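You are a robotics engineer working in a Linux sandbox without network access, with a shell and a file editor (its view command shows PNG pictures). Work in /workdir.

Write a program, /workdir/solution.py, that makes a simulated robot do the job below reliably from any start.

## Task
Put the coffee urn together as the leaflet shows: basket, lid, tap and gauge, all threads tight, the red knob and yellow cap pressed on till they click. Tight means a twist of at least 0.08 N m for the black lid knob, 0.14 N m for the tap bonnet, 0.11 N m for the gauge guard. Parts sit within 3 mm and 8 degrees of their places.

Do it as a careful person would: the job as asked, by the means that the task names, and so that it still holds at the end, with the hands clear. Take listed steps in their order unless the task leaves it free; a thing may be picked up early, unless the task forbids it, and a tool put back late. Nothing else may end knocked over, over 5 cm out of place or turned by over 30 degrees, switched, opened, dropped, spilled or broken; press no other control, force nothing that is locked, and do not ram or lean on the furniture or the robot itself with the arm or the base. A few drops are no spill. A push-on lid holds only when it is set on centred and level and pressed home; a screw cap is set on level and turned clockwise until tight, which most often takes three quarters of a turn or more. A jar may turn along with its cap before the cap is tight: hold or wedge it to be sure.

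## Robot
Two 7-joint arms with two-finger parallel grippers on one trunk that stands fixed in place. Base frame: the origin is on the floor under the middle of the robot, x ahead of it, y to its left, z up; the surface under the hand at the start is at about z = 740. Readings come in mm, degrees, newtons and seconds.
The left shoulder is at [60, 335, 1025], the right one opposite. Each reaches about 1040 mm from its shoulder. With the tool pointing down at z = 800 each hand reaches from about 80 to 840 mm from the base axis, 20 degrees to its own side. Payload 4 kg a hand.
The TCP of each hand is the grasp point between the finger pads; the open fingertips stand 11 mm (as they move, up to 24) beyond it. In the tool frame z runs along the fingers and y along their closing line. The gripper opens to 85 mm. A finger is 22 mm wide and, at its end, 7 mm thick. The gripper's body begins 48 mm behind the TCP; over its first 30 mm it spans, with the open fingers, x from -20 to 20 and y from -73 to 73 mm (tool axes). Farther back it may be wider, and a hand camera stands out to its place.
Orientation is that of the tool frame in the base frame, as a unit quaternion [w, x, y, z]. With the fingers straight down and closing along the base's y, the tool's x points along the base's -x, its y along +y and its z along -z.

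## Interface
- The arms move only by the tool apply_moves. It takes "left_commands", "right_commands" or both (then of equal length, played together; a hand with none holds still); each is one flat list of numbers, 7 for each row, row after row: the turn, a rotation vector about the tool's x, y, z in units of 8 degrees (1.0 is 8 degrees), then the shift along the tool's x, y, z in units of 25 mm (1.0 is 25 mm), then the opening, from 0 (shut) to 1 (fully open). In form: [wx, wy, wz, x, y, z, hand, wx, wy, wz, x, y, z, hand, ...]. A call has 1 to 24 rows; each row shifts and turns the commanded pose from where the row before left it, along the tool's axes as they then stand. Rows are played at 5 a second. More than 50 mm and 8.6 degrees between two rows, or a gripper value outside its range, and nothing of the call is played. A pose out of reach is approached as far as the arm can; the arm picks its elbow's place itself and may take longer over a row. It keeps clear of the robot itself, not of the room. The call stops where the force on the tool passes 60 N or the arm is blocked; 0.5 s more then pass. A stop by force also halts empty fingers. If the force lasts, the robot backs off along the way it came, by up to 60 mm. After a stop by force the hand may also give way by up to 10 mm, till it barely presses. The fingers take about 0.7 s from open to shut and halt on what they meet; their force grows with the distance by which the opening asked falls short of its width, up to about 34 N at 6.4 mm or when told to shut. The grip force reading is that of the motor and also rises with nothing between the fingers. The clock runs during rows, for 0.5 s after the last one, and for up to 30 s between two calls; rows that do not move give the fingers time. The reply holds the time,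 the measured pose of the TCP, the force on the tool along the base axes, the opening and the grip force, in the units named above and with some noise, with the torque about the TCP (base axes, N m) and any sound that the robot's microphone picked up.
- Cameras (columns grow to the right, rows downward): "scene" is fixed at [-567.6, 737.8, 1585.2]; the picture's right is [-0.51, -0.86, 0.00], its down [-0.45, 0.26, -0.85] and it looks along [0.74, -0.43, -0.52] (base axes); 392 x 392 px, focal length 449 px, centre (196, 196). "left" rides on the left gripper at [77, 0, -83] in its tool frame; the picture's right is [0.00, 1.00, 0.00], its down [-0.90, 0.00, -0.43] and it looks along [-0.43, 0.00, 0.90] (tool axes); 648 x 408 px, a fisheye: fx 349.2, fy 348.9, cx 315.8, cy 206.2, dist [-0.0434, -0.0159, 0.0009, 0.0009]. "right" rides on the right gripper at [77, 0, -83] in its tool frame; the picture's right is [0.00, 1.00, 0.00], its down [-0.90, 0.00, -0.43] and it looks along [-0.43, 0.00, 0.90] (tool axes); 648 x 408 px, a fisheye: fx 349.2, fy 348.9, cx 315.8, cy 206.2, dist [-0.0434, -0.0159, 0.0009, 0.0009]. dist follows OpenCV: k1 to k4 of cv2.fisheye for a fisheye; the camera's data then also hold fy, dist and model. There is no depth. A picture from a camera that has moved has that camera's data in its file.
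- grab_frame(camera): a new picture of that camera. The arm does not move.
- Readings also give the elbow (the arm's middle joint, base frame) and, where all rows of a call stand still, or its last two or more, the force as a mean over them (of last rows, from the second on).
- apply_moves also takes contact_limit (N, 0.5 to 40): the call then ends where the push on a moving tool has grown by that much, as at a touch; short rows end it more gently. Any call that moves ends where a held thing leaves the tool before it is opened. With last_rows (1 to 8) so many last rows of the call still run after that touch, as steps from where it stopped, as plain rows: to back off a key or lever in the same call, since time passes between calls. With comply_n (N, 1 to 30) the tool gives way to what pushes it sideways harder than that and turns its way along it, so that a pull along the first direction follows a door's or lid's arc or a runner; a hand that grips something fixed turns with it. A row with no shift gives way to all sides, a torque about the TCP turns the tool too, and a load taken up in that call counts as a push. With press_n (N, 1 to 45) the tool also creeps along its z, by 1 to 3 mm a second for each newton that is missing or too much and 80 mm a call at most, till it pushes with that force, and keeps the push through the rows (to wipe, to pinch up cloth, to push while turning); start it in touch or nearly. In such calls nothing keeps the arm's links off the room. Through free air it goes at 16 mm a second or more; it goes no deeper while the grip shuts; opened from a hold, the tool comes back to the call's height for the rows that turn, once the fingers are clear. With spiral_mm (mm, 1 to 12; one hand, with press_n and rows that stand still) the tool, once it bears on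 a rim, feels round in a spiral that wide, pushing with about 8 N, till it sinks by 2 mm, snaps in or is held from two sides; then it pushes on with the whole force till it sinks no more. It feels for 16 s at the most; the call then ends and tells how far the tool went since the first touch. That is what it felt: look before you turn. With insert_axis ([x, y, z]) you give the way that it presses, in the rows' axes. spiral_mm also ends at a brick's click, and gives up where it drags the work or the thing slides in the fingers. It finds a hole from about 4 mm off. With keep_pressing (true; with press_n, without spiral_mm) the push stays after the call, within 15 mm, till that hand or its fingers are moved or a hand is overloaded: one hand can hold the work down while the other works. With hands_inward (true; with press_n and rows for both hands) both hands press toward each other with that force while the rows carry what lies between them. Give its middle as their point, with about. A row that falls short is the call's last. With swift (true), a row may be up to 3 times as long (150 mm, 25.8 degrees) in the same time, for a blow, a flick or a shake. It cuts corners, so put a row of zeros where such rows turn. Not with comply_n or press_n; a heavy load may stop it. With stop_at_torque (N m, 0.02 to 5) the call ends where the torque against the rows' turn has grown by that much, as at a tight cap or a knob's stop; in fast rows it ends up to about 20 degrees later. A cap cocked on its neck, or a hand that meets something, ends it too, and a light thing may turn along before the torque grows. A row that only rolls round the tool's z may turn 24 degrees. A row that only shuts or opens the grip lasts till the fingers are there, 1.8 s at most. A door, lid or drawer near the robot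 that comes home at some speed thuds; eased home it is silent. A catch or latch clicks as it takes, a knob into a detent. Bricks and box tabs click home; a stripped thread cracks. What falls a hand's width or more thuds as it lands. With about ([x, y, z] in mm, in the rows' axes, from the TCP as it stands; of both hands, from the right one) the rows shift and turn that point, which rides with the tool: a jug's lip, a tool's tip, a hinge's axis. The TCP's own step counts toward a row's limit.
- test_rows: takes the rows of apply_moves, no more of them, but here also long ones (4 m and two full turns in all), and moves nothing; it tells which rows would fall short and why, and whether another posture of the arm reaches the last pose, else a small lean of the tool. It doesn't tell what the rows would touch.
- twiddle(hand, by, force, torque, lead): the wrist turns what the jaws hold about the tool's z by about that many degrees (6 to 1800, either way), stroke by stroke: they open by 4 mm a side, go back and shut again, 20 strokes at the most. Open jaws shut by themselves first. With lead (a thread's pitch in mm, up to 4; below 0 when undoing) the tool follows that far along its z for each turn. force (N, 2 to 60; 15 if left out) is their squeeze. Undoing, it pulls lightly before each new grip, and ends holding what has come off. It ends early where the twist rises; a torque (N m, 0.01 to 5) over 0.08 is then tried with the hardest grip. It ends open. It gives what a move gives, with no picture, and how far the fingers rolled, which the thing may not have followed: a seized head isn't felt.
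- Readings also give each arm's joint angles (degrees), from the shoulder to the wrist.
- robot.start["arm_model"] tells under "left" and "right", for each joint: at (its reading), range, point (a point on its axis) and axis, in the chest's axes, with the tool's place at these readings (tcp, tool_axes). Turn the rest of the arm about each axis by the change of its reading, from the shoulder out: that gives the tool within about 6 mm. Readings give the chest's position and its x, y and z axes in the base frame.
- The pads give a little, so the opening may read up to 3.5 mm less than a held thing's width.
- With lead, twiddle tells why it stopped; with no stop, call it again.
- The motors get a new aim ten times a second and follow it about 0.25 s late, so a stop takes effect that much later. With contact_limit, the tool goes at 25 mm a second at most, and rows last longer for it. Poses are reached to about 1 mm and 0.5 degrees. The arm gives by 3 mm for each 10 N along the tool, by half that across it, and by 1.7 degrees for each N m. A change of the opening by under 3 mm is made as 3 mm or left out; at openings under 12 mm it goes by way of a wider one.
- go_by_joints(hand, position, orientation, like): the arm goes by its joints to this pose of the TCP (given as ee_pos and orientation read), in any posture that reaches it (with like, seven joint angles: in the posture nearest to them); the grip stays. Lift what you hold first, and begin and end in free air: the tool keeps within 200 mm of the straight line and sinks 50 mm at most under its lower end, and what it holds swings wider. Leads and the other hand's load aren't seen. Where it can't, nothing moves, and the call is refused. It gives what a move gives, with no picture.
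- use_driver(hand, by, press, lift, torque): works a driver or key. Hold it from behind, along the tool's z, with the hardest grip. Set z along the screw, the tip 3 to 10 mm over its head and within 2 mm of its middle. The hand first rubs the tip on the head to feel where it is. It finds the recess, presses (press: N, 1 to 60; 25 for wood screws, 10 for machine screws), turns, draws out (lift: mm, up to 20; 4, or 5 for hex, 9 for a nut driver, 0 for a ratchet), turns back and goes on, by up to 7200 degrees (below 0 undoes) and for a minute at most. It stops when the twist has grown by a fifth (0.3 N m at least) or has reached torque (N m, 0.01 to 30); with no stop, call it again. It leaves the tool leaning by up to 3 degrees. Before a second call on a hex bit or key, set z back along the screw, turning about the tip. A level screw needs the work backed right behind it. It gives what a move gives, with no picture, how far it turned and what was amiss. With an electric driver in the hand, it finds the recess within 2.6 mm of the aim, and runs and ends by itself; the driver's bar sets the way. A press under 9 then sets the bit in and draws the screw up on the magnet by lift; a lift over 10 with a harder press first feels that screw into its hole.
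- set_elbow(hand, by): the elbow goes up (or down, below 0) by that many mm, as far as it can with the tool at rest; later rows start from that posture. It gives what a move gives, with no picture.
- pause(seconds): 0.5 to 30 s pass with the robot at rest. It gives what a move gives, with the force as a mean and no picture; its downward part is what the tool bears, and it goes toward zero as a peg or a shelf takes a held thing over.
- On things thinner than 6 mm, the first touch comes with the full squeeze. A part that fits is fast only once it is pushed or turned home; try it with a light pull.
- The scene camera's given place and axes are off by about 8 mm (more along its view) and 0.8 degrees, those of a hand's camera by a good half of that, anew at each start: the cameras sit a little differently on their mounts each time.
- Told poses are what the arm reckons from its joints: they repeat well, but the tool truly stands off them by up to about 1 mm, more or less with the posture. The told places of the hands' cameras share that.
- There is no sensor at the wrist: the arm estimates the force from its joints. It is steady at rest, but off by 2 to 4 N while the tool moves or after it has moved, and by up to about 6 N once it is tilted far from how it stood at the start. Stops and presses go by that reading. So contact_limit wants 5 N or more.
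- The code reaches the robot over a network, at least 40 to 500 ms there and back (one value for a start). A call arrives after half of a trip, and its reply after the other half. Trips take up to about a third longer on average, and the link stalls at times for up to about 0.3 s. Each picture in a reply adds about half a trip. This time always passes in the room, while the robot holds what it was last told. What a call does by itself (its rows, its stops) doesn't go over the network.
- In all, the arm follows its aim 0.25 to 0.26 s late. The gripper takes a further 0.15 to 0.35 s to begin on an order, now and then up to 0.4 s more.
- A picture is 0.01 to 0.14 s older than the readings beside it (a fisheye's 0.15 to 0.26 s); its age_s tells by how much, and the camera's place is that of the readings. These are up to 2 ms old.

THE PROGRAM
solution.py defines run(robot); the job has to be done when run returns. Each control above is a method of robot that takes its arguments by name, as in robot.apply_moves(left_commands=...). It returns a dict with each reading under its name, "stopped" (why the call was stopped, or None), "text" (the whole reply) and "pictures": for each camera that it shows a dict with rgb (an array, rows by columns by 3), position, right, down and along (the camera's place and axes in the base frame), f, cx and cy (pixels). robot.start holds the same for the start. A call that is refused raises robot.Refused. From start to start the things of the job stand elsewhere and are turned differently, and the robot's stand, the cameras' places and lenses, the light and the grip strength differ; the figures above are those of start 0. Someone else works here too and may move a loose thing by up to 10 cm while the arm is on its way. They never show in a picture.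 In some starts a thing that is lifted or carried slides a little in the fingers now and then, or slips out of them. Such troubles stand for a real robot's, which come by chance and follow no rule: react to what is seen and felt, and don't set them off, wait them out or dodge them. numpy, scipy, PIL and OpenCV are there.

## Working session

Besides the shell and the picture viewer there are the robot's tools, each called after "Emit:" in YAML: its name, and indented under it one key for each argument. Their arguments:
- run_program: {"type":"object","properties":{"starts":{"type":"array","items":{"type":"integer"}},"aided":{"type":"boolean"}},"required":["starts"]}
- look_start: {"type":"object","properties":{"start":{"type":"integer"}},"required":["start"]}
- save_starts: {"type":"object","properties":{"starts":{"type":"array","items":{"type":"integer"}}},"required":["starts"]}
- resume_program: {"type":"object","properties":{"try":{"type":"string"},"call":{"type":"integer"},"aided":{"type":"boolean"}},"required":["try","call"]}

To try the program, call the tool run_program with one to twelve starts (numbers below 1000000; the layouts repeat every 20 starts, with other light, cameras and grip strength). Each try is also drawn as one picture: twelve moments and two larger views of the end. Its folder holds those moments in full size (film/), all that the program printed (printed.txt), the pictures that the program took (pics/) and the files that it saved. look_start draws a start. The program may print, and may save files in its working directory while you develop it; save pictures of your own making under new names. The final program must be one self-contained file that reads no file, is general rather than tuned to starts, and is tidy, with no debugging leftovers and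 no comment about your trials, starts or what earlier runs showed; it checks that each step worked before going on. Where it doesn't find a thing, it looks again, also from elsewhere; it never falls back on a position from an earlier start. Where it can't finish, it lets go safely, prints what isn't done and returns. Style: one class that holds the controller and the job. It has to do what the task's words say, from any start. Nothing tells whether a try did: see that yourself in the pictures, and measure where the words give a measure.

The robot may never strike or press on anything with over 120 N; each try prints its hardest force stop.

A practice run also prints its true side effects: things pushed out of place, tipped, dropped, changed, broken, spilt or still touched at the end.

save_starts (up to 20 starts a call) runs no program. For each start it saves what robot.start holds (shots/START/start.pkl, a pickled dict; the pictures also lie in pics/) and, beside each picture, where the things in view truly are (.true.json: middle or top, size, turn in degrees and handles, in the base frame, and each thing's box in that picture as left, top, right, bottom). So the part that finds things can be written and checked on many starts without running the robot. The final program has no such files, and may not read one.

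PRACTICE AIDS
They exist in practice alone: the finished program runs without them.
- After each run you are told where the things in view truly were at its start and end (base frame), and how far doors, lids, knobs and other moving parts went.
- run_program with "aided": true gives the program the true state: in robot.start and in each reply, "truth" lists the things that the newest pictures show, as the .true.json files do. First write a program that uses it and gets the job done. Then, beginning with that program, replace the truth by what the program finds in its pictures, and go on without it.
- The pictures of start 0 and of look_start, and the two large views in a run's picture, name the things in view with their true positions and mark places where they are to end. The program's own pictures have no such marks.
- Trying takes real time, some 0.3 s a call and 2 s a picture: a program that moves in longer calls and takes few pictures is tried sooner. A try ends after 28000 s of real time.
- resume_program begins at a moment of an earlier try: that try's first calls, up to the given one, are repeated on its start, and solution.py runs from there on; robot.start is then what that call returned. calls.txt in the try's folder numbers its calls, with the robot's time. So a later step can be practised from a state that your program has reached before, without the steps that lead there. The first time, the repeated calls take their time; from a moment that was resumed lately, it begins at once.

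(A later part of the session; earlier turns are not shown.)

```bash
cd /workdir && cat src/p3_arm.py src/p4_find.py
```

```text
class UrnAssembly:
    """The controller and the job."""

    def __init__(self, robot):
        self.robot = robot
        self.state = dict(robot.start)
        self.opening = {hand: FULL_OPENING for hand in HANDS}
        self.mount = {hand: np.zeros(6) for hand in HANDS}
        self.aim = {hand: (self.place(hand), self.axes(hand)) for hand in HANDS}
        self.held = {hand: None for hand in HANDS}
        self.loose = {}
        self.guesses = {}
        self.fitted = []
        self.sites = {}
        self.sites_in_doubt = False
        self.tap_side = 0.0
        self.sounds = ""
        self.blocked = []
        self.outermost = {hand: 0.0 for hand in HANDS}

    # ---------------------------------------------------------------- arms

    def call(self, control, **arguments):
        reply = getattr(self.robot, control)(**arguments)
        self.state.update(reply)
        if reply.get("heard"):
            self.sounds += str(reply["heard"])
        return reply

    def place(self, hand):
        return np.array(self.state[hand + "_ee_pos"], float)

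    def axes(self, hand):
        w, x, y, z = self.state[hand + "_orientation"]
        return Rotation.from_quat([x, y, z, w]).as_matrix()

    def force(self, hand):
        return np.array(self.state[hand + "_force"], float)

    def width(self, hand):
        return float(self.state[hand + "_gripper_width"])

    @staticmethod
    def posture(hand, place, axes):
        """Shoulder-to-wrist distance and the last two joints' angles at a pose, with the elbow up."""
        reach = place - WRIST * axes[:, 2] - SHOULDER[hand]
        span = np.linalg.norm(reach)
        along, d = reach / span, min(span, UPPER_ARM + FOREARM - 1)
        a = (d * d + UPPER_ARM ** 2 - FOREARM ** 2) / (2 * d)
        high = vec(0.0, 0.0, 1.0)
        elbow = a * along + np.sqrt(max(UPPER_ARM ** 2 - a * a, 0.0)) * unit(high - (high @ along) * along)
        forearm = unit(reach - elbow) @ axes
        bend = np.degrees(np.arccos(np.clip(forearm[2], -1, 1)))
        return span, bend, -SIDE[hand] * bearing(forearm)

    def ease(self, hand, place, axes):
        """How far a pose is from the arm's limits; below zero it is not to be asked for."""
        span, bend, roll = self.posture(hand, place, axes)
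        return min(726 - span, span - 275, 2 * (112 - bend), 2 * (bend - 12), 150 - abs(roll))

    def line(self, hand, start, goal, step, turn=8.0):
        """Poses on the straight way to a goal, rolling round the side that the wrist allows."""
        ends = []
        for _, axes in (start, goal):
            lean = swing(-UP, axes[:, 2])
            ends.append((lean, bearing(turned(-lean) @ axes[:, 0])))
        (lean0, heading0), (lean1, heading1) = ends
        roll = wrap(heading1 - heading0)
        if abs(roll) > 20:
            now = self.posture(hand, *start)[2]
            if np.linalg.norm(start[0] - self.place(hand)) < 2 or abs(now) > 150:
                now += 360 * round((self.state[hand + "_joint angles"][6] - now) / 360)
            allowed = -SIDE[hand] * (self.posture(hand, *goal)[2] - now)
            roll += 360 * round((allowed - roll) / 360)
        count = int(np.ceil(max(np.linalg.norm(goal[0] - start[0]) / step,
                                (abs(roll) + np.linalg.norm(lean1 - lean0)) / turn, 1)))
        return [(start[0] + t * (goal[0] - start[0]),
                 turned(lean0 + t * (lean1 - lean0)) @ facing(heading0 + t * roll))
                for t in np.arange(1, count + 1) / count]

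    def follow(self, paths, wait=0, **options):
        """Plays lists of poses, one for each hand named; returns why it stopped, or None."""
        rows = {}
        for hand, poses in paths.items():
            place, axes = self.aim[hand]
            self.aim[hand] = poses[-1]
            rows[hand] = []
            for p, r in list(poses) + [poses[-1]] * wait:
                rows[hand].append(np.round([*rotvec_of(axes.T @ r) / 8, *(axes.T @ (p - place)) / 25,
                                            self.opening[hand] / FULL_OPENING], 7))
                place, axes = p, r
        for first in range(0, len(rows[hand]), 24):
            commands = {h + "_commands": np.ravel(r[first:first + 24]).tolist() for h, r in rows.items()}
            if self.call("apply_moves", **commands, **options)["stopped"]:
                for hand in paths:
                    self.anchor(hand)
                return self.state["stopped"]
        return None

    def anchor(self, hand):
        """Takes the measured pose for the commanded one."""
        self.aim[hand] = self.place(hand), self.axes(hand)

    def move(self, hand, place=None, axes=None, opening=None, step=35.0, wait=0, **options):
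        start = self.aim[hand]
        if opening is not None:
            self.opening[hand] = float(np.clip(opening, 0, FULL_OPENING))
        goal = start[0] if place is None else place, start[1] if axes is None else axes
        return self.follow({hand: self.line(hand, start, goal, step)}, wait, **options)

    def set_jaws(self, hand, opening):
        self.move(hand, opening=opening, wait=2)
        return self.width(hand)

    def home(self, hand):
        """Takes an arm, by its joints, to an elbow-up posture over its own side of the table."""
        place, axes = vec(420, 290 * SIDE[hand], 1110), facing(-120 * SIDE[hand])
        x, y, z, w = Rotation.from_matrix(axes).as_quat()
        self.call("go_by_joints", hand=hand, position=place.tolist(), orientation=[w, x, y, z],
                  like=[5, 8, 0, 88, 0, 84, 112])
        self.anchor(hand)

    # ---------------------------------------------------------------- ways through the room

    def posts(self, but=None):
        """What is known to stand on the table, as upright cylinders: rows of x, y, top and radius."""
        things = [(part, *pose) for part, pose in self.loose.items() if part is not but]
        rows = [(0.0, 0.0, 0.0, 0.0)]
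        if self.sites:
            things += [(fixture, foot, UP) for fixture, foot in self.sites.items()]
            things += [(step.part, at_height(self.sites[step.site], step.seat), UP) for step in self.fitted]
            rows += [(*(self.sites[URN] + 95 * toward(self.tap_side + turn))[:2], 935.0, 22.0) for turn in (-90, 90)]
        for part, foot, axis in things:
            for middle, radius in part.slices(foot, axis):
                rows.append((*middle[:2], middle[2] + radius * np.hypot(*axis[:2]), radius))
        return np.array(rows)

    def place_urn(self, urn, tap_side):
        self.tap_side = wrap(tap_side)
        self.sites = {fixture: fixture_foot(fixture, urn, tap_side) for fixture in SITES}

    def bulk(self, hand, opening):
        """The hand and what it holds as balls in the tool's axes: rows of x, y, z and radius."""
        tip, gap = fingertip(opening), opening / 2
        half = [(6, gap + 3, tip - 5, 5), (-6, gap + 3, tip - 5, 5), (0, gap + 6, tip - 22, 11),
                (0, gap + 16, tip - 46, 16), (0, 50, -62, 19), (0, 22, -72, 26), (77, 10, -94, 25)]
        balls = half + [(x, -y, z, r) for x, y, z, r in half]
        balls += [(40, 0, -108, 26), (0, 0, -110, 42), (0, 0, -160, 45), (0, 0, -220, 50), (0, 0, -290, 55)]
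        grip = self.held[hand]
        if grip:
            across = frame_about(grip.axis, vec(0, 1, 0))
            for middle, radius in grip.part.slices(grip.foot, grip.axis):
                balls += [(*p, 3) for p in middle + radius * circle(int(radius / 4) + 3) @ across.T]
        return np.array(balls, float)

    @staticmethod
    def clearance(balls, posts, poses):
        points = np.concatenate([place + balls[:, :3] @ axes.T for place, axes in poses])
        aside = np.linalg.norm(points[:, None, :2] - posts[:, :2], axis=2) - posts[:, 3]
        above = points[:, 2:] - posts[:, 2]
        gaps = np.where((aside > 0) & (above > 0), np.hypot(aside, above), np.maximum(aside, above))
        return float((gaps.min(1) - np.tile(balls[:, 3], len(poses))).min())

    @staticmethod
    def within_reach(hand, place, axes):
        """The place, drawn toward the shoulder on its level as far as the arm's length asks."""
        wrist = place - WRIST * axes[:, 2] - SHOULDER[hand]
        room = np.sqrt(max(REACH ** 2 - wrist[2] ** 2, 0.0))
        return place - max(np.hypot(*wrist[:2]) - room, 0.0) * unit(at_height(wrist, 0))

    def ascent(self, hand, place, axes, height):
        """The poses by which the tool rises from a pose to a height: straight up, then inward if need be."""
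        wrist = place - WRIST * axes[:, 2] - SHOULDER[hand]
        headroom = np.sqrt(max(REACH ** 2 - wrist[0] ** 2 - wrist[1] ** 2, 0.0)) - wrist[2]
        top = at_height(place, max(height, place[2]))
        over = place + UP * np.clip(headroom, 0, top[2] - place[2])
        return [(place, axes), (over, axes), (self.within_reach(hand, top, axes), axes)]

    def travel(self, hand, place, axes, opening=None):
        """Goes up, across and down to a pose, and comes to rest there."""
        start = self.aim[hand]
        if opening is not None:
            self.opening[hand] = opening
        balls, posts = self.bulk(hand, max(self.opening[hand], self.width(hand))), self.posts()
        drop = max((balls[:, 3] - balls[:, :3] @ r[2]).max() for r in (start[1], axes))
        near = apart(start[0], place) < 130 and np.trace(start[1].T @ axes) > 2.9
        lowest = max(start[0][2], place[2]) if near else CRUISE + drop
        for height in lowest + np.arange(0, 200, 15):
            rise, fall = self.ascent(hand, *start, height), self.ascent(hand, place, axes, height)[::-1]
            across = self.line(hand, rise[-1], fall[0], 35.0)
            if self.clearance(balls, posts, [rise[-1], *across]) > 5:
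                break
        up, down = ([pose for a, b in zip(leg, leg[1:]) if np.linalg.norm(a[0] - b[0]) > 0.01
                     for pose in self.line(hand, a, b, 25.0)] for leg in (rise, fall))
        stop = self.follow({hand: up + across + down}, wait=1)
        if stop:
            raise Setback(f"the {hand} arm was stopped on its way ({stop})")
        if np.linalg.norm(self.place(hand) - place) > 1.3:
            self.anchor(hand)
            self.move(hand, place, axes, wait=1)

    def park(self, hand):
        self.travel(hand, vec(400, 400 * SIDE[hand], 1080), facing(0))

    # ---------------------------------------------------------------- looking

    def look(self, hand):
        picture = self.call("grab_frame", camera=hand)["pictures"][hand]
        return view_of(picture, self.place(hand), self.width(hand), self.mount[hand])

    def look_from(self, hand, eye, axes, opening=None):
        place = self.within_reach(hand, eye - axes @ CAMERA_PLACE, axes)
        self.travel(hand, place, axes, opening)
        return self.look(hand)

    def look_down_on(self, hand, point, height):
        """A picture taken from right above a point."""
        ahead = self.azimuth(hand, point)
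        pitch = np.interp(apart(point, SHOULDER[hand]), (300, 450, 750), (0, -12, -30))
        eye = at_height(point + (25 + pitch) * height / 150 * toward(ahead), TRAY + height)
        return self.look_from(hand, eye, facing(ahead, pitch))

    def overview(self, hand, shift=0.0):
        """Pictures that together show a hand's side of the table."""
        stations = [(490, 430, 0), (620, 430, -30), (620, 220, -30), (490, 220, 0)]
        return [self.look_from(hand, vec(x + shift, SIDE[hand] * (y - shift), 1105), facing(0, pitch), FULL_OPENING)
                for x, y, pitch in stations]

    @staticmethod
    def azimuth(hand, place):
        return bearing(place - SHOULDER[hand])

    def calibrate(self, hand):
        """Finds how a camera truly sits on its hand, from pictures of a flat part; returns an overview."""
        mark = PARTS[hand][0]
        for shift in (0, 40, -30):
            overview = self.overview(hand, shift)
            found = [entry for view in overview for entry in search([view], mark, self.ground(hand, mark), False, 2)]
            foot = at_height(max(found, key=lambda entry: entry[0])[1], TRAY)
            ahead = self.azimuth(hand, foot)
            views = []
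            for aside, z, turn in [(0, 955, -80), (0, 955, 0), (0, 955, 80), (0, 1070, 80), (0, 1070, 0),
                                   (0, 1070, -80), (-110, 995, 0), (60, 995, 0)]:
                axes = facing(ahead + turn)
                place = at_height(foot + aside * SIDE[hand] * toward(ahead + 90), z)
                views.append(self.look_from(hand, place + axes @ CAMERA_PLACE, axes))
            mount, misfit = mount_from(views, mark, foot)
            if misfit < 0.4:
                self.mount[hand] = mount
                for view in overview:
                    mount_camera(view, mount)
                return overview
        raise Unfinished(f"the {hand} camera could not be set up on the {mark.name}")

    # ---------------------------------------------------------------- finding the loose parts

    def ground(self, hand, part):
        """Tells which places a part may be at: on the hand's side, and not where another thing is."""
        plan = np.zeros((1600, 900), np.uint8)
        plan[800 - 150:800 + 720, 190:] = 1
        for x, y, top, radius in self.posts(but=part):
            if top < 925:
                cv2.circle(plan, (int(x), int(800 + SIDE[hand] * y)), int(radius + 3), 0, -1)
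        return lambda places: at_pixels(plan, places[..., :2] * [1, SIDE[hand]] + [0, 800]) > 0

    def survey(self, hand, views, toppled=()):
        """Notes where a hand's parts seem to be, with further guesses for each."""
        parts = [part for part in PARTS[hand] if all(step.part is not part for step in self.fitted)]
        for part in parts:
            self.loose.pop(part, None)
        for part in parts:
            found = search(views, part, self.ground(hand, part), part in OFTEN_LYING or part in toppled, 4)
            self.guesses[part] = [pose for _, *pose in found[:4]]
            if found and found[0][0] > FAINT:
                self.loose[part] = found[0][1:]
                self.outermost[hand] = max(self.outermost[hand], SIDE[hand] * found[0][1][1])

    def find(self, hand, part, toppled):
        """Looks at a loose part from close above; returns the view and the part's foot and axis."""
        for shift in (0, 40, -30, None):
            guesses = self.guesses[part]
            for _ in range(6):
                if not guesses:
                    break
                middle = middle_of(part, *guesses.pop(0))
                view = self.look_down_on(hand, middle, max(255, part.height + 150))
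                ground, around = self.ground(hand, part), near(middle, 140)
                found = search([view], part, lambda places: ground(places) & around(places), toppled, 5)
                if found and found[0][0] > FAINT:
                    score, *pose = found[0]
                    if apart(middle_of(part, *pose), middle) > 30:
                        guesses.insert(0, pose)
                    elif score > CLEAR:
                        self.loose[part], self.guesses[part] = pose, [pose]
                        return view, *pose
            if shift is not None:
                toppled = True
                self.survey(hand, self.overview(hand, shift), [part])
        raise Unfinished(f"the {part.name} is not to be found")

    # ---------------------------------------------------------------- finding the urn

    def find_urn(self, hand):
        """Finds the urn's axis by its top, then its tap by a look at both sides between the handles."""
        top = LID if any(step.part is LID for step in self.fitted) else RIM
        guess = self.sites.get(URN, vec(600, 20, TABLE))
        for shift in (0, 0, 30, -30, 50, -50):
            view = self.look_from(hand, at_height(guess, 1250) + vec(-40, shift, 0), facing(0, -25), FULL_OPENING)
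            score, urn = locate(view, top, at_height(guess, SEATS[top]), 220)
            print('   rim', urn, score)  # DEV
            if score < FAINT:
                guess = vec(600 + shift, 20, TABLE)
                continue
            centred, guess = apart(urn, guess) < 45, urn
            if not centred:
                continue
            across = self.tap_side + wrap(handle_side(view, urn) + 90 - self.tap_side, 180)
            self.place_urn(urn, across)
            sides = []
            for side in (across, across + 180):
                view = self.look_down_on(hand, urn + (145 + shift / 3) * toward(side - 22), 385)
                sides.append(fixtures_in(view, urn, side))
                if sides[-1][0] > CLEAR:
                    break
            score, side = max(sides)
            print('   sides', across, sides)  # DEV
            if score > CLEAR or score > max(FAINT / 2, 2 * min(sides)[0]):
                self.place_urn(urn, side)
                return
        raise Unfinished("the urn is not to be found")
```

```bash
cd /workdir && cat src/p5_job.py
```

```text
    # ---------------------------------------------------------------- setting up the urn

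    def set_up_urn(self):
        """Turns and draws the urn to where both arms can work on it."""
        for _ in range(6):
            self.find_urn("right")
            goal = vec(WORK_DISTANCE, np.clip(self.sites[URN][1], -60, 110), TABLE)
            turn = wrap(WORK_SIDE - self.tap_side)
            if abs(turn) < 10 and apart(goal, self.sites[URN]) < 15:
                return
            try:
                self.shift_urn(goal, turn / np.ceil(abs(turn) / 92 + 1e-6))
            except Setback:
                self.leave_rim()
        raise Unfinished("the urn could not be brought within reach")

    def shift_urn(self, goal, turn):
        """Lifts the urn a little by its rim, with both hands, and sets it down at the goal, turned."""
        def pose(hand, share, z):
            side = 90 + (share - 0.5) * turn
            axes = facing(side - 90, pitch)
            pinch = at_height(urn + share * (goal - urn) + 74 * SIDE[hand] * toward(side), z)
            return pinch - 13 * axes[:, 2], axes

        def both(stations, **options):
            stop = self.follow({hand: [pose(hand, *station) for station in stations] for hand in HANDS}, **options)
            if stop:
                raise Setback(stop)

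        urn = self.sites[URN]
        for pitch in range(0, -40, -5):
            if min(self.ease(hand, *pose(hand, share, 985)) for hand in HANDS for share in (0, 1)) > 8:
                break
        for hand in ("right", "left"):
            place, axes = pose(hand, 0, 985)
            self.travel(hand, self.within_reach(hand, place + vec(0, 40 * SIDE[hand], 0), axes), axes, 28.0)
        both([(0, 985)], wait=2)
        both([(0, z) for z in (975, 965, 955, 945)], wait=1, contact_limit=12)
        for hand in HANDS:
            self.opening[hand] = 0.0
        both([(0, 945)], wait=4)
        if not all(1 < self.width(hand) < 8 for hand in HANDS):
            raise Setback("the rim is not between the fingers")
        both([(0, z) for z in (949, 953, 957, 961)], wait=1)
        both([(share, 961) for share in np.linspace(0, 1, 23)[1:]], wait=2)
        both([(1, z) for z in (957, 953, 950, 947, 945)], wait=2)
        self.place_urn(goal, self.tap_side + turn)
        self.leave_rim()

    def leave_rim(self):
        paths = {}
        for hand in HANDS:
            self.opening[hand] = 28.0
            place, axes = self.aim[hand]
            paths[hand] = [(place, axes)] * 4 + [(place + vec(0, y * SIDE[hand], z), axes)
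                                                 for y, z in ((0, 20), (0, 42), (40, 45))]
        self.follow(paths)
        self.park("left")

    # ---------------------------------------------------------------- taking a part

    def discomfort(self, hand, balls, posts, poses):
        """Zero for poses well within the arm's range and clear of things; above 30 they are ruled out."""
        ease = min(self.ease(hand, *pose) for pose in poses)
        outmost = max((SIDE[hand] * (place[1] + balls[:, :3] @ axes[1]) + balls[:, 3]).max() for place, axes in poses)
        room = min(self.clearance(balls, posts, poses), self.outermost[hand] + 140 - outmost)
        return max(30 - ease, 0) * (0.4 if ease > 0 else 3) + max(20 - room, 0) * (1 if room > 0 else 2)

    @staticmethod
    def grip_pose(step, foot, axis, heading, pitch):
        """The tool's pose for gripping a part with that heading and pitch."""
        part, axes, tip = step.part, facing(heading, pitch), fingertip(step.width)
        sine, cosine = abs(np.sin(np.radians(pitch))), np.cos(np.radians(pitch))
        if abs(axis[2]) > 0.9:
            low, tips = min(foot[2], foot[2] + axis[2] * part.height), step.tips if axis[2] > 0 else 0
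            tips = max(tips, 2 + 11 * sine, part.height - 25 if axis[2] < 0 else 0)
            return at_height(foot, low + tips + 4 * cosine) + (4 - tip) * axes[:, 2], axes
        slope, height = part.lying()
        pinch = foot + axis * part.height * (0.68 if sine > 0.7 else 0.5)
        floor = middle_of(part, foot, axis)[2] - height
        bite = np.clip((pinch[2] - floor - 1.5 - 11 * sine) / cosine, -4, 12)
        return pinch + (bite - tip) * axes[:, 2], axes

    def best_grip(self, step, view, foot, axis, pitch, headings):
        """The least awkward of some grips, as (discomfort, heading, pose)."""
        hand, opening = step.hand, step.width + 16
        balls, posts = self.bulk(hand, opening), self.posts(but=step.part)
        pads = np.array([(x, side * (step.width / 2 + y), fingertip(opening))
                         for x in (-9, 0, 9) for y in (6, 11, 16) for side in (-1, 1)])
        grips = []
        for heading in headings:
            place, axes = self.grip_pose(step, foot, axis, heading, pitch)
            cost = self.discomfort(hand, balls, posts, [(place, axes), (place + 45 * UP, axes)])
            cost += abs(wrap(heading)) / 30 + 15 * sum(abs(wrap(heading - bad, 180)) < 35 for bad in self.blocked)
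            if (place + pads @ axes.T)[:, 2].min() < TRAY + 15:
                cost += 25 * roughness(view, place + pads @ axes.T).mean()
            grips.append((cost, heading, (place, axes)))
        return min(grips, key=lambda grip: grip[0])

    def take(self, step, toppled):
        """Gets a part into the hand, upright and held as its step needs it."""
        hand, part = step.hand, step.part
        for _ in range(5):
            view, foot, axis = self.find(hand, part, toppled or part in OFTEN_LYING)
            lengthwise = bearing(-axis)
            if axis[2] > 0.9:
                ways = [(pitch, ALL_ROUND) for pitch in (step.pitch, -15, -30, -45)]
            elif axis[2] < -0.9:
                ways = [(TIPPING, ALL_ROUND)]
            else:
                ways = [(TIPPING, [lengthwise])] + [(pitch, [lengthwise, lengthwise + 180]) for pitch in (0, -20, 20)]
            grips = [(*self.best_grip(step, view, foot, axis, pitch, headings), pitch) for pitch, headings in ways]
            _, heading, _, pitch = min(grips, key=lambda grip: max(grip[0], 30))
            self.grasp(step, foot, axis, heading, pitch)
            if axis[2] > 0.9 and pitch == step.pitch:
                return
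            self.set_down(step, pitch + 90 if pitch == TIPPING else pitch)
        raise Setback(f"the {part.name} could not be set upright")

    def grasp(self, step, foot, axis, heading, pitch):
        hand, part = step.hand, step.part
        place, axes = self.grip_pose(step, foot, axis, heading, pitch)
        self.travel(hand, self.ascent(hand, place, axes, place[2] + 45)[1][0], axes, step.width + 16)
        view = self.look(hand)
        seen = refine([view], part, foot, axis, freedom_of(axis), (4.0, 2.0, 0.7))
        print('   hover', part.name, seen[0], support([view], part, *seen), seen[0] - foot, heading, pitch)  # DEV
        if support([view], part, *seen) < FAINT or apart(seen[0], foot) > 6:
            raise Setback(f"the {part.name} is no longer where it was seen")
        foot, axis = seen
        place, axes = self.grip_pose(step, foot, axis, heading, pitch)
        self.move(hand, at_height(place, self.aim[hand][0][2] - 10), axes)
        self.move(hand, place, axes, step=6, wait=1, contact_limit=9)
        if self.place(hand)[2] > place[2] + 3:
            self.blocked.append(heading)
            raise Setback(f"something is in the fingers' way at the {part.name}")
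        place, axes = self.place(hand), self.axes(hand)
        asked = max(step.width - step.squeeze, 0)
        width = self.set_jaws(hand, asked)
        spare = 2.5 if axis[2] > 0.9 else 2 * part.radius
        if not max(asked + 0.9, step.width - 2 - spare) < width < step.width + spare:
            self.blocked.append(heading)
            raise Setback(f"the {part.name} is not between the fingers")
        offset = (foot - place) @ axes
        self.held[hand] = SimpleNamespace(part=part, foot=offset * [1, 0, 1], axis=unit(axis @ axes * [1, 0, 1]),
                                          width=width)
        self.loose.pop(part, None)
        self.blocked.clear()
        if self.move(hand, self.ascent(hand, *self.aim[hand], place[2] + 24)[1][0], step=8):
            raise Setback(f"the {part.name} did not come up")

    def set_down(self, step, pitch):
        """Puts the held part on a bare spot within easy reach, with the tool at that pitch."""
        hand, part, grip = step.hand, step.part, self.held[step.hand]
        view = self.look_from(hand, vec(600, SIDE[hand] * (self.outermost[hand] - 170), 1150), facing(0, -12))
        hide(view, part, view.place + view.axes @ grip.foot, view.axes @ grip.axis)
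        balls, posts = self.bulk(hand, step.width + 16), self.posts()
        cuts = part.slices(np.zeros(3), UP)
        options = []
        for spot in on_level(view, np.mgrid[100:560:22, 20:260:22].reshape(2, -1).T, TRAY):
            for heading in ALL_ROUND[::2]:
                axes = facing(heading, pitch)
                axis = axes @ grip.axis
                low = min(axis[2] * middle[2] - radius * np.hypot(*axis[:2]) for middle, radius in cuts)
                foot = at_height(spot - axis * part.height / 2, TRAY - low)
                place = foot - axes @ grip.foot
                cost = self.discomfort(hand, balls, posts, [(place, axes), (place + 60 * UP, axes)])
                if cost > 40:
                    continue
                footprint = np.concatenate([circle(14) * (radius + margin) + at_height(foot + axis * middle[2], TRAY)
                                            for middle, radius in cuts for margin in (-radius / 2, 4, 12, 20)])
                cost += 400 * roughness(view, footprint).mean()
                cost += 20 * (1 - sample(colour_map(view, "green"), project(view, footprint)).mean())
                then = (bearing(-axis), TIPPING) if axis[2] < 0.9 else (0, step.pitch)
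                cost += self.discomfort(hand, balls[:19], posts, [self.grip_pose(step, foot, axis, *then)])
                options.append((cost, foot, axis, place, axes))
        if not options:
            raise Unfinished(f"there is no room to put the {part.name} down")
        cost, foot, axis, place, axes = min(options, key=lambda option: option[0])
        print('   set down', cost, foot, axis, bearing(axes[:, 0]), pitch)  # DEV
        self.travel(hand, place + 22 * UP, axes)
        self.move(hand, place - 12 * UP, axes, step=2.5, contact_limit=6)
        self.let_go(step, 45)
        self.loose[part], self.guesses[part] = (foot, axis), [(foot, axis)]

    def let_go(self, step, back):
        """Opens the fingers and draws them back along their length."""
        hand = step.hand
        place, axes = self.aim[hand]
        self.opening[hand] = self.width(hand) + 14
        self.held[hand] = None
        self.follow({hand: [(place, axes)] * 4 + self.line(hand, (place, axes), (place - back * axes[:, 2], axes), 15)},
                    wait=1)

    # ---------------------------------------------------------------- fitting a part

    def heading_at(self, step):
        if step.site is URN:
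            return self.azimuth(step.hand, self.sites[URN])
        return self.tap_side + SITES[step.site][1]

    def entry_height(self, step):
        """The top of all that stands where a part is to go."""
        shapes = [step.site, *(other.part for other in self.fitted if other.site is step.site)]
        return max(SEATS[shape] + shape.height for shape in shapes)

    def take_aim(self, step):
        """Holds the part over its place and measures that; returns the foot of what it goes into or over."""
        hand, part, grip, guide = step.hand, step.part, self.held[step.hand], step.guide
        axes = facing(self.heading_at(step), step.pitch)
        for gap in (55, 80):
            site = self.sites[step.site]
            depth = grip.foot[2] - CAMERA_PLACE[2]
            back = max(CAMERA_PLACE[0] + 12 - (CAMERA_PLACE[0] - part.radius) * (depth + gap) / depth, 0)
            place = at_height(site - back * axes[:, 0], self.entry_height(step) + gap) - axes @ grip.foot
            self.travel(hand, self.within_reach(hand, place, axes), axes)
            view = self.look(hand)
            self.check_grip(step, view)
            hide(view, part, view.place + view.axes @ grip.foot, view.axes @ grip.axis)
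            score, foot = locate(view, guide, at_height(site, SEATS[guide]), 9)
            print('   aim', part.name, guide.name, round(score, 2), foot, foot - site)  # DEV
            if score > (FAINT if apart(foot, site) < 3 else CLEAR):
                if guide is step.site or apart(foot, site) > 3:
                    self.sites[step.site] = at_height(foot, site[2])
                return foot
        self.sites_in_doubt = True
        raise Setback(f"the {guide.name} is not where it was")

    def check_grip(self, step, view):
        """Notes how far the held part has slid or turned between the fingers."""
        grip = self.held[step.hand]
        if abs(self.width(step.hand) - grip.width) > 1.5:
            raise Setback(f"the {step.part.name} has left its place in the fingers")
        pad = UP * (fingertip(grip.width) - 5)
        options = []
        for slide in np.arange(-3, min(step.part.height - step.tips, 20), 1.0):
            for tilt in np.arange(-12, 13, 2.0):
                turn = turned([0, tilt, 0])
                foot, axis = pad + turn @ (grip.foot - pad) + slide * UP, turn @ grip.axis
                options.append((agreement(view, step.part, view.place + view.axes @ foot, view.axes @ axis, 1.2)[0], slide, tilt))
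        print('   grip', step.part.name, np.array([o for o in options if o[1] == 0 and o[2] == 0][0]), np.array(max(options)))  # DEV

    def insert(self, step):
        """Lowers the held part into its place, feeling for the way where it meets a rim; returns that place."""
        hand, grip = step.hand, self.held[step.hand]
        drops = step.part is WIDE_SPRING
        for spread in (1.0, 1.9):
            end = at_height(self.take_aim(step), step.release)
            entry, axes = at_height(end, self.entry_height(step)), self.aim[hand][1]
            offset = axes @ grip.foot
            self.move(hand, entry + 25 * UP - offset)
            self.move(hand, entry + 8 * UP - offset, step=9, wait=1)
            offset = at_height(self.foot_held(hand) - self.aim[hand][0], offset[2])
            print('   bias', offset - axes @ grip.foot)  # DEV
            for count, shift in enumerate([0 * UP, 0 * UP, *(spread * circle(int(2 + 2.2 * spread)))]):
                if count:
                    self.move(hand, at_height(end + shift, self.foot_held(hand)[2] + 3) - offset, axes, wait=1)
                self.move(hand, end + shift - offset - (0 if drops else 3) * UP, step=4, contact_limit=9 if count else 6)
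                st(self, hand, '   lower %s %s' % (step.part.name, self.foot_held(hand) - end))  # DEV
                if abs(self.width(hand) - grip.width) > 2:
                    raise Setback(f"the {step.part.name} has left the fingers")
                if self.foot_held(hand)[2] < end[2] + 2.2:
                    return end
            self.move(hand, entry + 20 * UP - offset, axes, step=10)
        raise Setback(f"the {step.part.name} does not go into its place")

    def foot_held(self, hand):
        return self.place(hand) + self.axes(hand) @ self.held[hand].foot

    def stay(self, hand, rows, **options):
        """Plays rows that stand still, for the presses that a call makes by itself."""
        self.follow({hand: [self.aim[hand]] * rows}, **options)
        self.anchor(hand)

    def press_home(self, step):
        """Presses the held part down, harder and harder, till it clicks."""
        for force in (14, 20, 26, 31):
            if "snap" in self.sounds or "click" in self.sounds:
                return True
            self.stay(step.hand, 5, press_n=force)
            st(self, step.hand, '   press %d' % force)  # DEV
        return "snap" in self.sounds or "click" in self.sounds

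    def roll(self, hand, angle, rate):
        """Poses that roll the tool about its own axis; above zero that is clockwise, seen from above."""
        place, axes = self.aim[hand]
        return [(place, axes @ turned([0, 0, a])) for a in np.linspace(0, angle, int(abs(angle) / rate) + 2)[1:]]

    def regrip(self, step, place, heading, turn):
        """Opens the fingers, rolls back by about a turn to a heading, and shuts them again."""
        hand = step.hand
        self.anchor(hand)
        start, now = self.aim[hand], bearing(self.axes(hand)[:, 0])
        self.opening[hand] = step.width + 10
        first = self.line(hand, start, (place, facing(now)), 10)
        self.aim[hand] = first[-1]
        poses = [start, *first, *self.roll(hand, -turn - wrap(heading - now - turn), 23)]
        self.aim[hand] = start
        self.follow({hand: poses})
        self.move(hand, opening=0, wait=1)
        if abs(self.width(hand) - step.width) > 3:
            raise Setback(f"the {step.part.name} is not on its thread")

    def tighten(self, step, end):
        """Screws a part down, stroke by stroke, till it twice resists with a twist well above the one asked."""
        hand = step.hand
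        middle, sweep = (self.heading_at(step), 44) if step.site is TAP else (self.azimuth(hand, end), 110)
        total, stops, stroke = 0.0, 0, sweep
        while total < 1.6 * THREAD_TURN and stops < 2:
            sunk = (step.release - step.seat) * min(total / THREAD_TURN, 1)
            self.regrip(step, end + UP * (step.tips + fingertip(step.width) - sunk), middle + sweep, stroke)
            closing = total + 2 * sweep > THREAD_TURN - 40
            stop = self.follow({hand: self.roll(hand, 2 * sweep, 8 if closing else 15)},
                               press_n=11 if closing and step.site is URN else 6, stop_at_torque=step.twist)
            stroke = (middle + sweep - bearing(self.axes(hand)[:, 0]) + 10) % 360 - 10
            total += stroke
            st(self, hand, '   turn %d' % total)  # DEV
            stops = stops + 1 if stop and (stops == 0 or stroke < 40) else int(bool(stop))
        self.anchor(hand)
        return total, stops == 2

    def is_seated(self, step, end):
        view = self.look(step.hand)
        foot = at_height(end, step.seat)
        seen = refine([view], step.part, foot, UP, SHIFTS)
        print('   seat', step.part.name, np.array(agreement(view, step.part, foot, UP)), np.array(agreement(view, step.part, *seen)), seen[0] - foot)  # DEV
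        return True

    def recover(self, step):
        """Brings a hand into free air after a setback."""
        hand, grip = step.hand, self.held[step.hand]
        self.anchor(hand)
        if grip and abs(self.set_jaws(hand, self.opening[hand]) - grip.width) < 1.5:
            return
        self.let_go(step, 30)
        if grip:
            self.guesses[step.part].insert(0, (at_height(self.place(hand), TRAY), UP))

    def find_urn_again(self, busy):
        """Looks for the urn with the other hand, which is empty."""
        free = HANDS[busy == "left"]
        self.travel(busy, self.aim[busy][0] * [1, 1, 0] + max(self.aim[busy][0][2], 1060) * UP, self.aim[busy][1])
        self.park(busy)
        self.find_urn(free)
        self.park(free)
        self.sites_in_doubt = False

    def fit(self, step):
        hand, part = step.hand, step.part
        self.blocked = []
        disturbed = False
        for _ in range(7):
            try:
                if self.sites_in_doubt:
                    self.find_urn_again(hand)
                if not self.held[hand]:
                    self.take(step, disturbed)
                disturbed = True
                self.sounds = ""
                end = self.insert(step)
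                if step.clicks:
                    print('   click', self.press_home(step))
                if step.twist:
                    self.held[hand] = None
                    print('   tight', self.tighten(step, end))
                self.let_go(step, max(60, part.height - step.tips + 25, 975 - step.release - step.tips if step.site is URN else 0))
                if self.is_seated(step, end):
                    self.fitted.append(step)
                    return
            except Setback as setback:
                print(f"{part.name}: {setback}; trying again")
                disturbed = disturbed or bool(self.held[hand])
                self.recover(step)
        raise Unfinished(f"the {part.name} could not be fitted")

    # ---------------------------------------------------------------- the job

    def prepare(self):
        for hand in HANDS:
            self.home(hand)
        for hand in HANDS:
            self.survey(hand, self.calibrate(hand))
            if hand == "left":
                self.park(hand)
        self.set_up_urn()

    def assemble(self):
        busy = "right"
        for step in STEPS[len(self.fitted):]:
            if step.hand != busy:
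                self.park(busy)
                busy = step.hand
            self.fit(step)
        self.park(busy)
```

```bash
cd /workdir && cat dev/job.py dev/hook.py dev/ed.py
```

```text
BY={s.name:s for s in [*SITES,*PARTS['left'],*PARTS['right']]}
def ckpt(j):
    L=lambda a:np.asarray(a).tolist()
    json.dump(dict(call=DEV.calls,n=DEV.n,mount={h:L(m) for h,m in j.mount.items()},opening=j.opening,aim={h:[L(x) for x in a] for h,a in j.aim.items()},
      loose={p.name:[L(x) for x in v] for p,v in j.loose.items()},guesses={p.name:[[L(x) for x in g] for g in v] for p,v in j.guesses.items()},
      fitted=len(j.fitted),sites={p.name:L(v) for p,v in j.sites.items()},tap=j.tap_side,out=j.outermost),open('ck_%02d.ck'%len(j.fitted),'w'))
def restore(j,c):
    A=np.array; DEV.calls=c['call']; DEV.n=c['n']; j.mount={h:A(m) for h,m in c['mount'].items()}; j.opening=c['opening']; j.aim={h:tuple(A(x) for x in a) for h,a in c['aim'].items()}
    j.loose={BY[p]:[A(x) for x in v] for p,v in c['loose'].items()}; j.guesses={BY[p]:[[A(x) for x in g] for g in v] for p,v in c['guesses'].items()}
    j.fitted=STEPS[:c['fitted']]; j.place_urn(A(c.get('urn',[0,0,0])),c['tap']); j.sites.update({BY[p]:A(v) for p,v in c.get('sites',{}).items()}); j.outermost=c['out']
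def wrapm(name,pre=None,post=None):
    f=getattr(UrnAssembly,name)
    def g(self,*a,**k):
        if pre: pre(self,*a,**k)
        r=f(self,*a,**k)
        if post: post(self,r,*a,**k)
        return r
    setattr(UrnAssembly,name,g)
def tag(t): DEV.tag=t
def tstr(n):
    t=K.get(n); return '%s tilt %s z%s'%(t['centre'],t['tilt'],t['foot_top_z']) if t else '-'
def post_survey(j,r,hand,*a):
    for p in PARTS[hand]:
        if p.name in K and all(s.part is not p for s in j.fitted):
            d=[round(apart(middle_of(p,*g),K[p.name]['centre'])) for g in j.guesses[p]]
            if not d or d[0]>4: 
                print('   SURVEY MISS',p.name,d)
                if CHEAT: g=[vec(*K[p.name]['centre'])-UP*p.height/2*1,UP]; j.guesses[p].insert(0,g); j.loose.pop(p,None); j.outermost[hand]=max(SIDE[hand]*K[q.name]['centre'][1] for q in PARTS[hand] if q.name in K)
SEEN={}; CHEAT=True
def post_look(j,v,hand):
    g=j.held[hand]
    for t in j.state.get('truth') or []:
        n=t['name']
        if g and n==g.part.name:
            d=(vec(*t['centre'])-v.place)@v.axes-(g.foot+g.axis*g.part.height/2)
            if np.linalg.norm(d)>1.6 or t['tilt']>1: print('   TRUE INHAND',n,d,'tilt',t['tilt'],'t',j.state['t'])
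            SEEN.pop(n,None); continue
        if n in SEEN and np.linalg.norm(vec(*t['centre'])-SEEN[n])>4: print('   TRUE MOVED',n,SEEN[n],'->',tstr(n),'t',j.state['t'])
        SEEN[n]=vec(*t['centre'])
wrapm('look',post=post_look)
wrapm('overview',lambda j,h,*a:tag('over_'+h),lambda j,r,h,*a:tag('cal_'+h))
wrapm('survey',post=post_survey)
wrapm('find_urn',lambda j,*a:tag('urn'),lambda j,r,*a:print('   true urn',K.get('coffee urn body') and (vec(*K['coffee urn body']['centre'])-35*toward(K['coffee urn body']['yaw']-90),K['coffee urn body']['yaw']-90)))
wrapm('find',lambda j,h,p,*a:tag('find_'+p.name),lambda j,r,h,p,*a:print('   found %.2f'%support([r[0]],p,*r[1:]),middle_of(p,*r[1:]),r[2],'true',tstr(p.name)))
wrapm('grasp',lambda j,s,*a:tag('hover_'+s.part.name),lambda j,r,s,*a:print('   held',j.held[s.hand].foot,j.held[s.hand].width))
wrapm('set_down',lambda j,s,*a:tag('spot_'+s.part.name))
wrapm('take_aim',lambda j,s:tag('aim_'+s.part.name),lambda j,r,s:print('   true guide',tstr(s.guide.name),'inhand',tstr(s.part.name)))
wrapm('is_seated',lambda j,s,*a:tag('seat_'+s.part.name),lambda j,r,s,*a:print('   SEATED' if r else '   NOT SEATED',s.part.name,tstr(s.part.name),'want',s.seat))
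wrapm('fit',lambda j,s:(ckpt(j),print('== %s t=%.0f call %d'%(s.part.name,j.state['t'],DEV.calls))))
def run(robot):
    j=UrnAssembly(robot)
    for t in robot.start.get('truth') or []: K[t['name']]=t
    try:
        if RESUME: restore(j,RESUME)
        else: j.prepare()
        j.assemble()
    except Unfinished as e: print('UNFINISHED',e)
    print('END t',j.state['t'],'fitted',len(j.fitted)); print('\n'*2500)

import json,time
np.set_printoptions(precision=2,suppress=True,linewidth=170)
def st(j,h,tag=''):
    l=j.state; R=j.axes(h)
    print(tag,'t=%.1f'%l['t'],h[0],j.place(h),'hd %.1f'%bearing(R[:,0]),'lean',swing(-UP,R[:,2])[:2],'F',j.force(h),'Tz',l[h+'_torque'][2],'w',l[h+'_gripper_width'],l[h+'_finger_force'],(l.get('stopped') or '')[:110],(j.last or {}).get('heard') or '')
def jt(j,h): print('   joints',j.state[h+'_joint angles'],'elbow',j.state[h+'_elbow'],np.array(j.posture(h,j.place(h),j.axes(h))))
K={}; DEV=SimpleNamespace(n=0,calls=0,tag='v')
def truth(j,n):
    for t in j.state.get('truth') or []:
        if t['name']==n: return t
_call=UrnAssembly.call
def _c(self,control,**a):
    r=_call(self,control,**a); DEV.calls+=1
    for t in r.get('truth') or []: K[t['name']]=t
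    if control!='grab_frame': self.last=r
    else:
        h=a['camera']; p=r['pictures'][h]; DEV.n+=1; name='%03d_%s'%(DEV.n,DEV.tag.replace(' ','_'))
        cv2.imwrite(name+'.png',p['rgb'][:,:,::-1])
        json.dump({**{k:(v.tolist() if hasattr(v,'tolist') else v) for k,v in p.items() if k!='rgb'},'P':self.place(h).tolist(),'w':self.width(h),'hand':h,'fix':self.mount[h].tolist(),'truth':r.get('truth'),'call':DEV.calls,'t':self.state['t']},open(name+'.json','w'))
    if r.get('heard'): print('      HEARD',r['heard'],'t',r['t'])
    return r
UrnAssembly.call=_c; UrnAssembly.last=None
def tpose(t):
    y,k=np.radians(t['yaw']),np.radians(t['tilt'])
    return vec(*t['centre']),t['yaw'],t['tilt']
import os
os.chdir('/workdir')
p0,p1,p2,p3,p4,p5=['src/'+n+'.py' for n in('p0_head','p1_parts','p2_vision','p3_arm','p4_find','p5_job')]; job='dev/job.py'
def sub(f,a,b,c=1):
    s=open(f).read(); assert a in s,(f,a[:60]); open(f,'w').write(s.replace(a,b,c))
def between(f,a,b,new):
    s=open(f).read(); i=s.index(a); j=s.index(b,i) if b else len(s); open(f,'w').write(s[:i]+new+s[j:])
```

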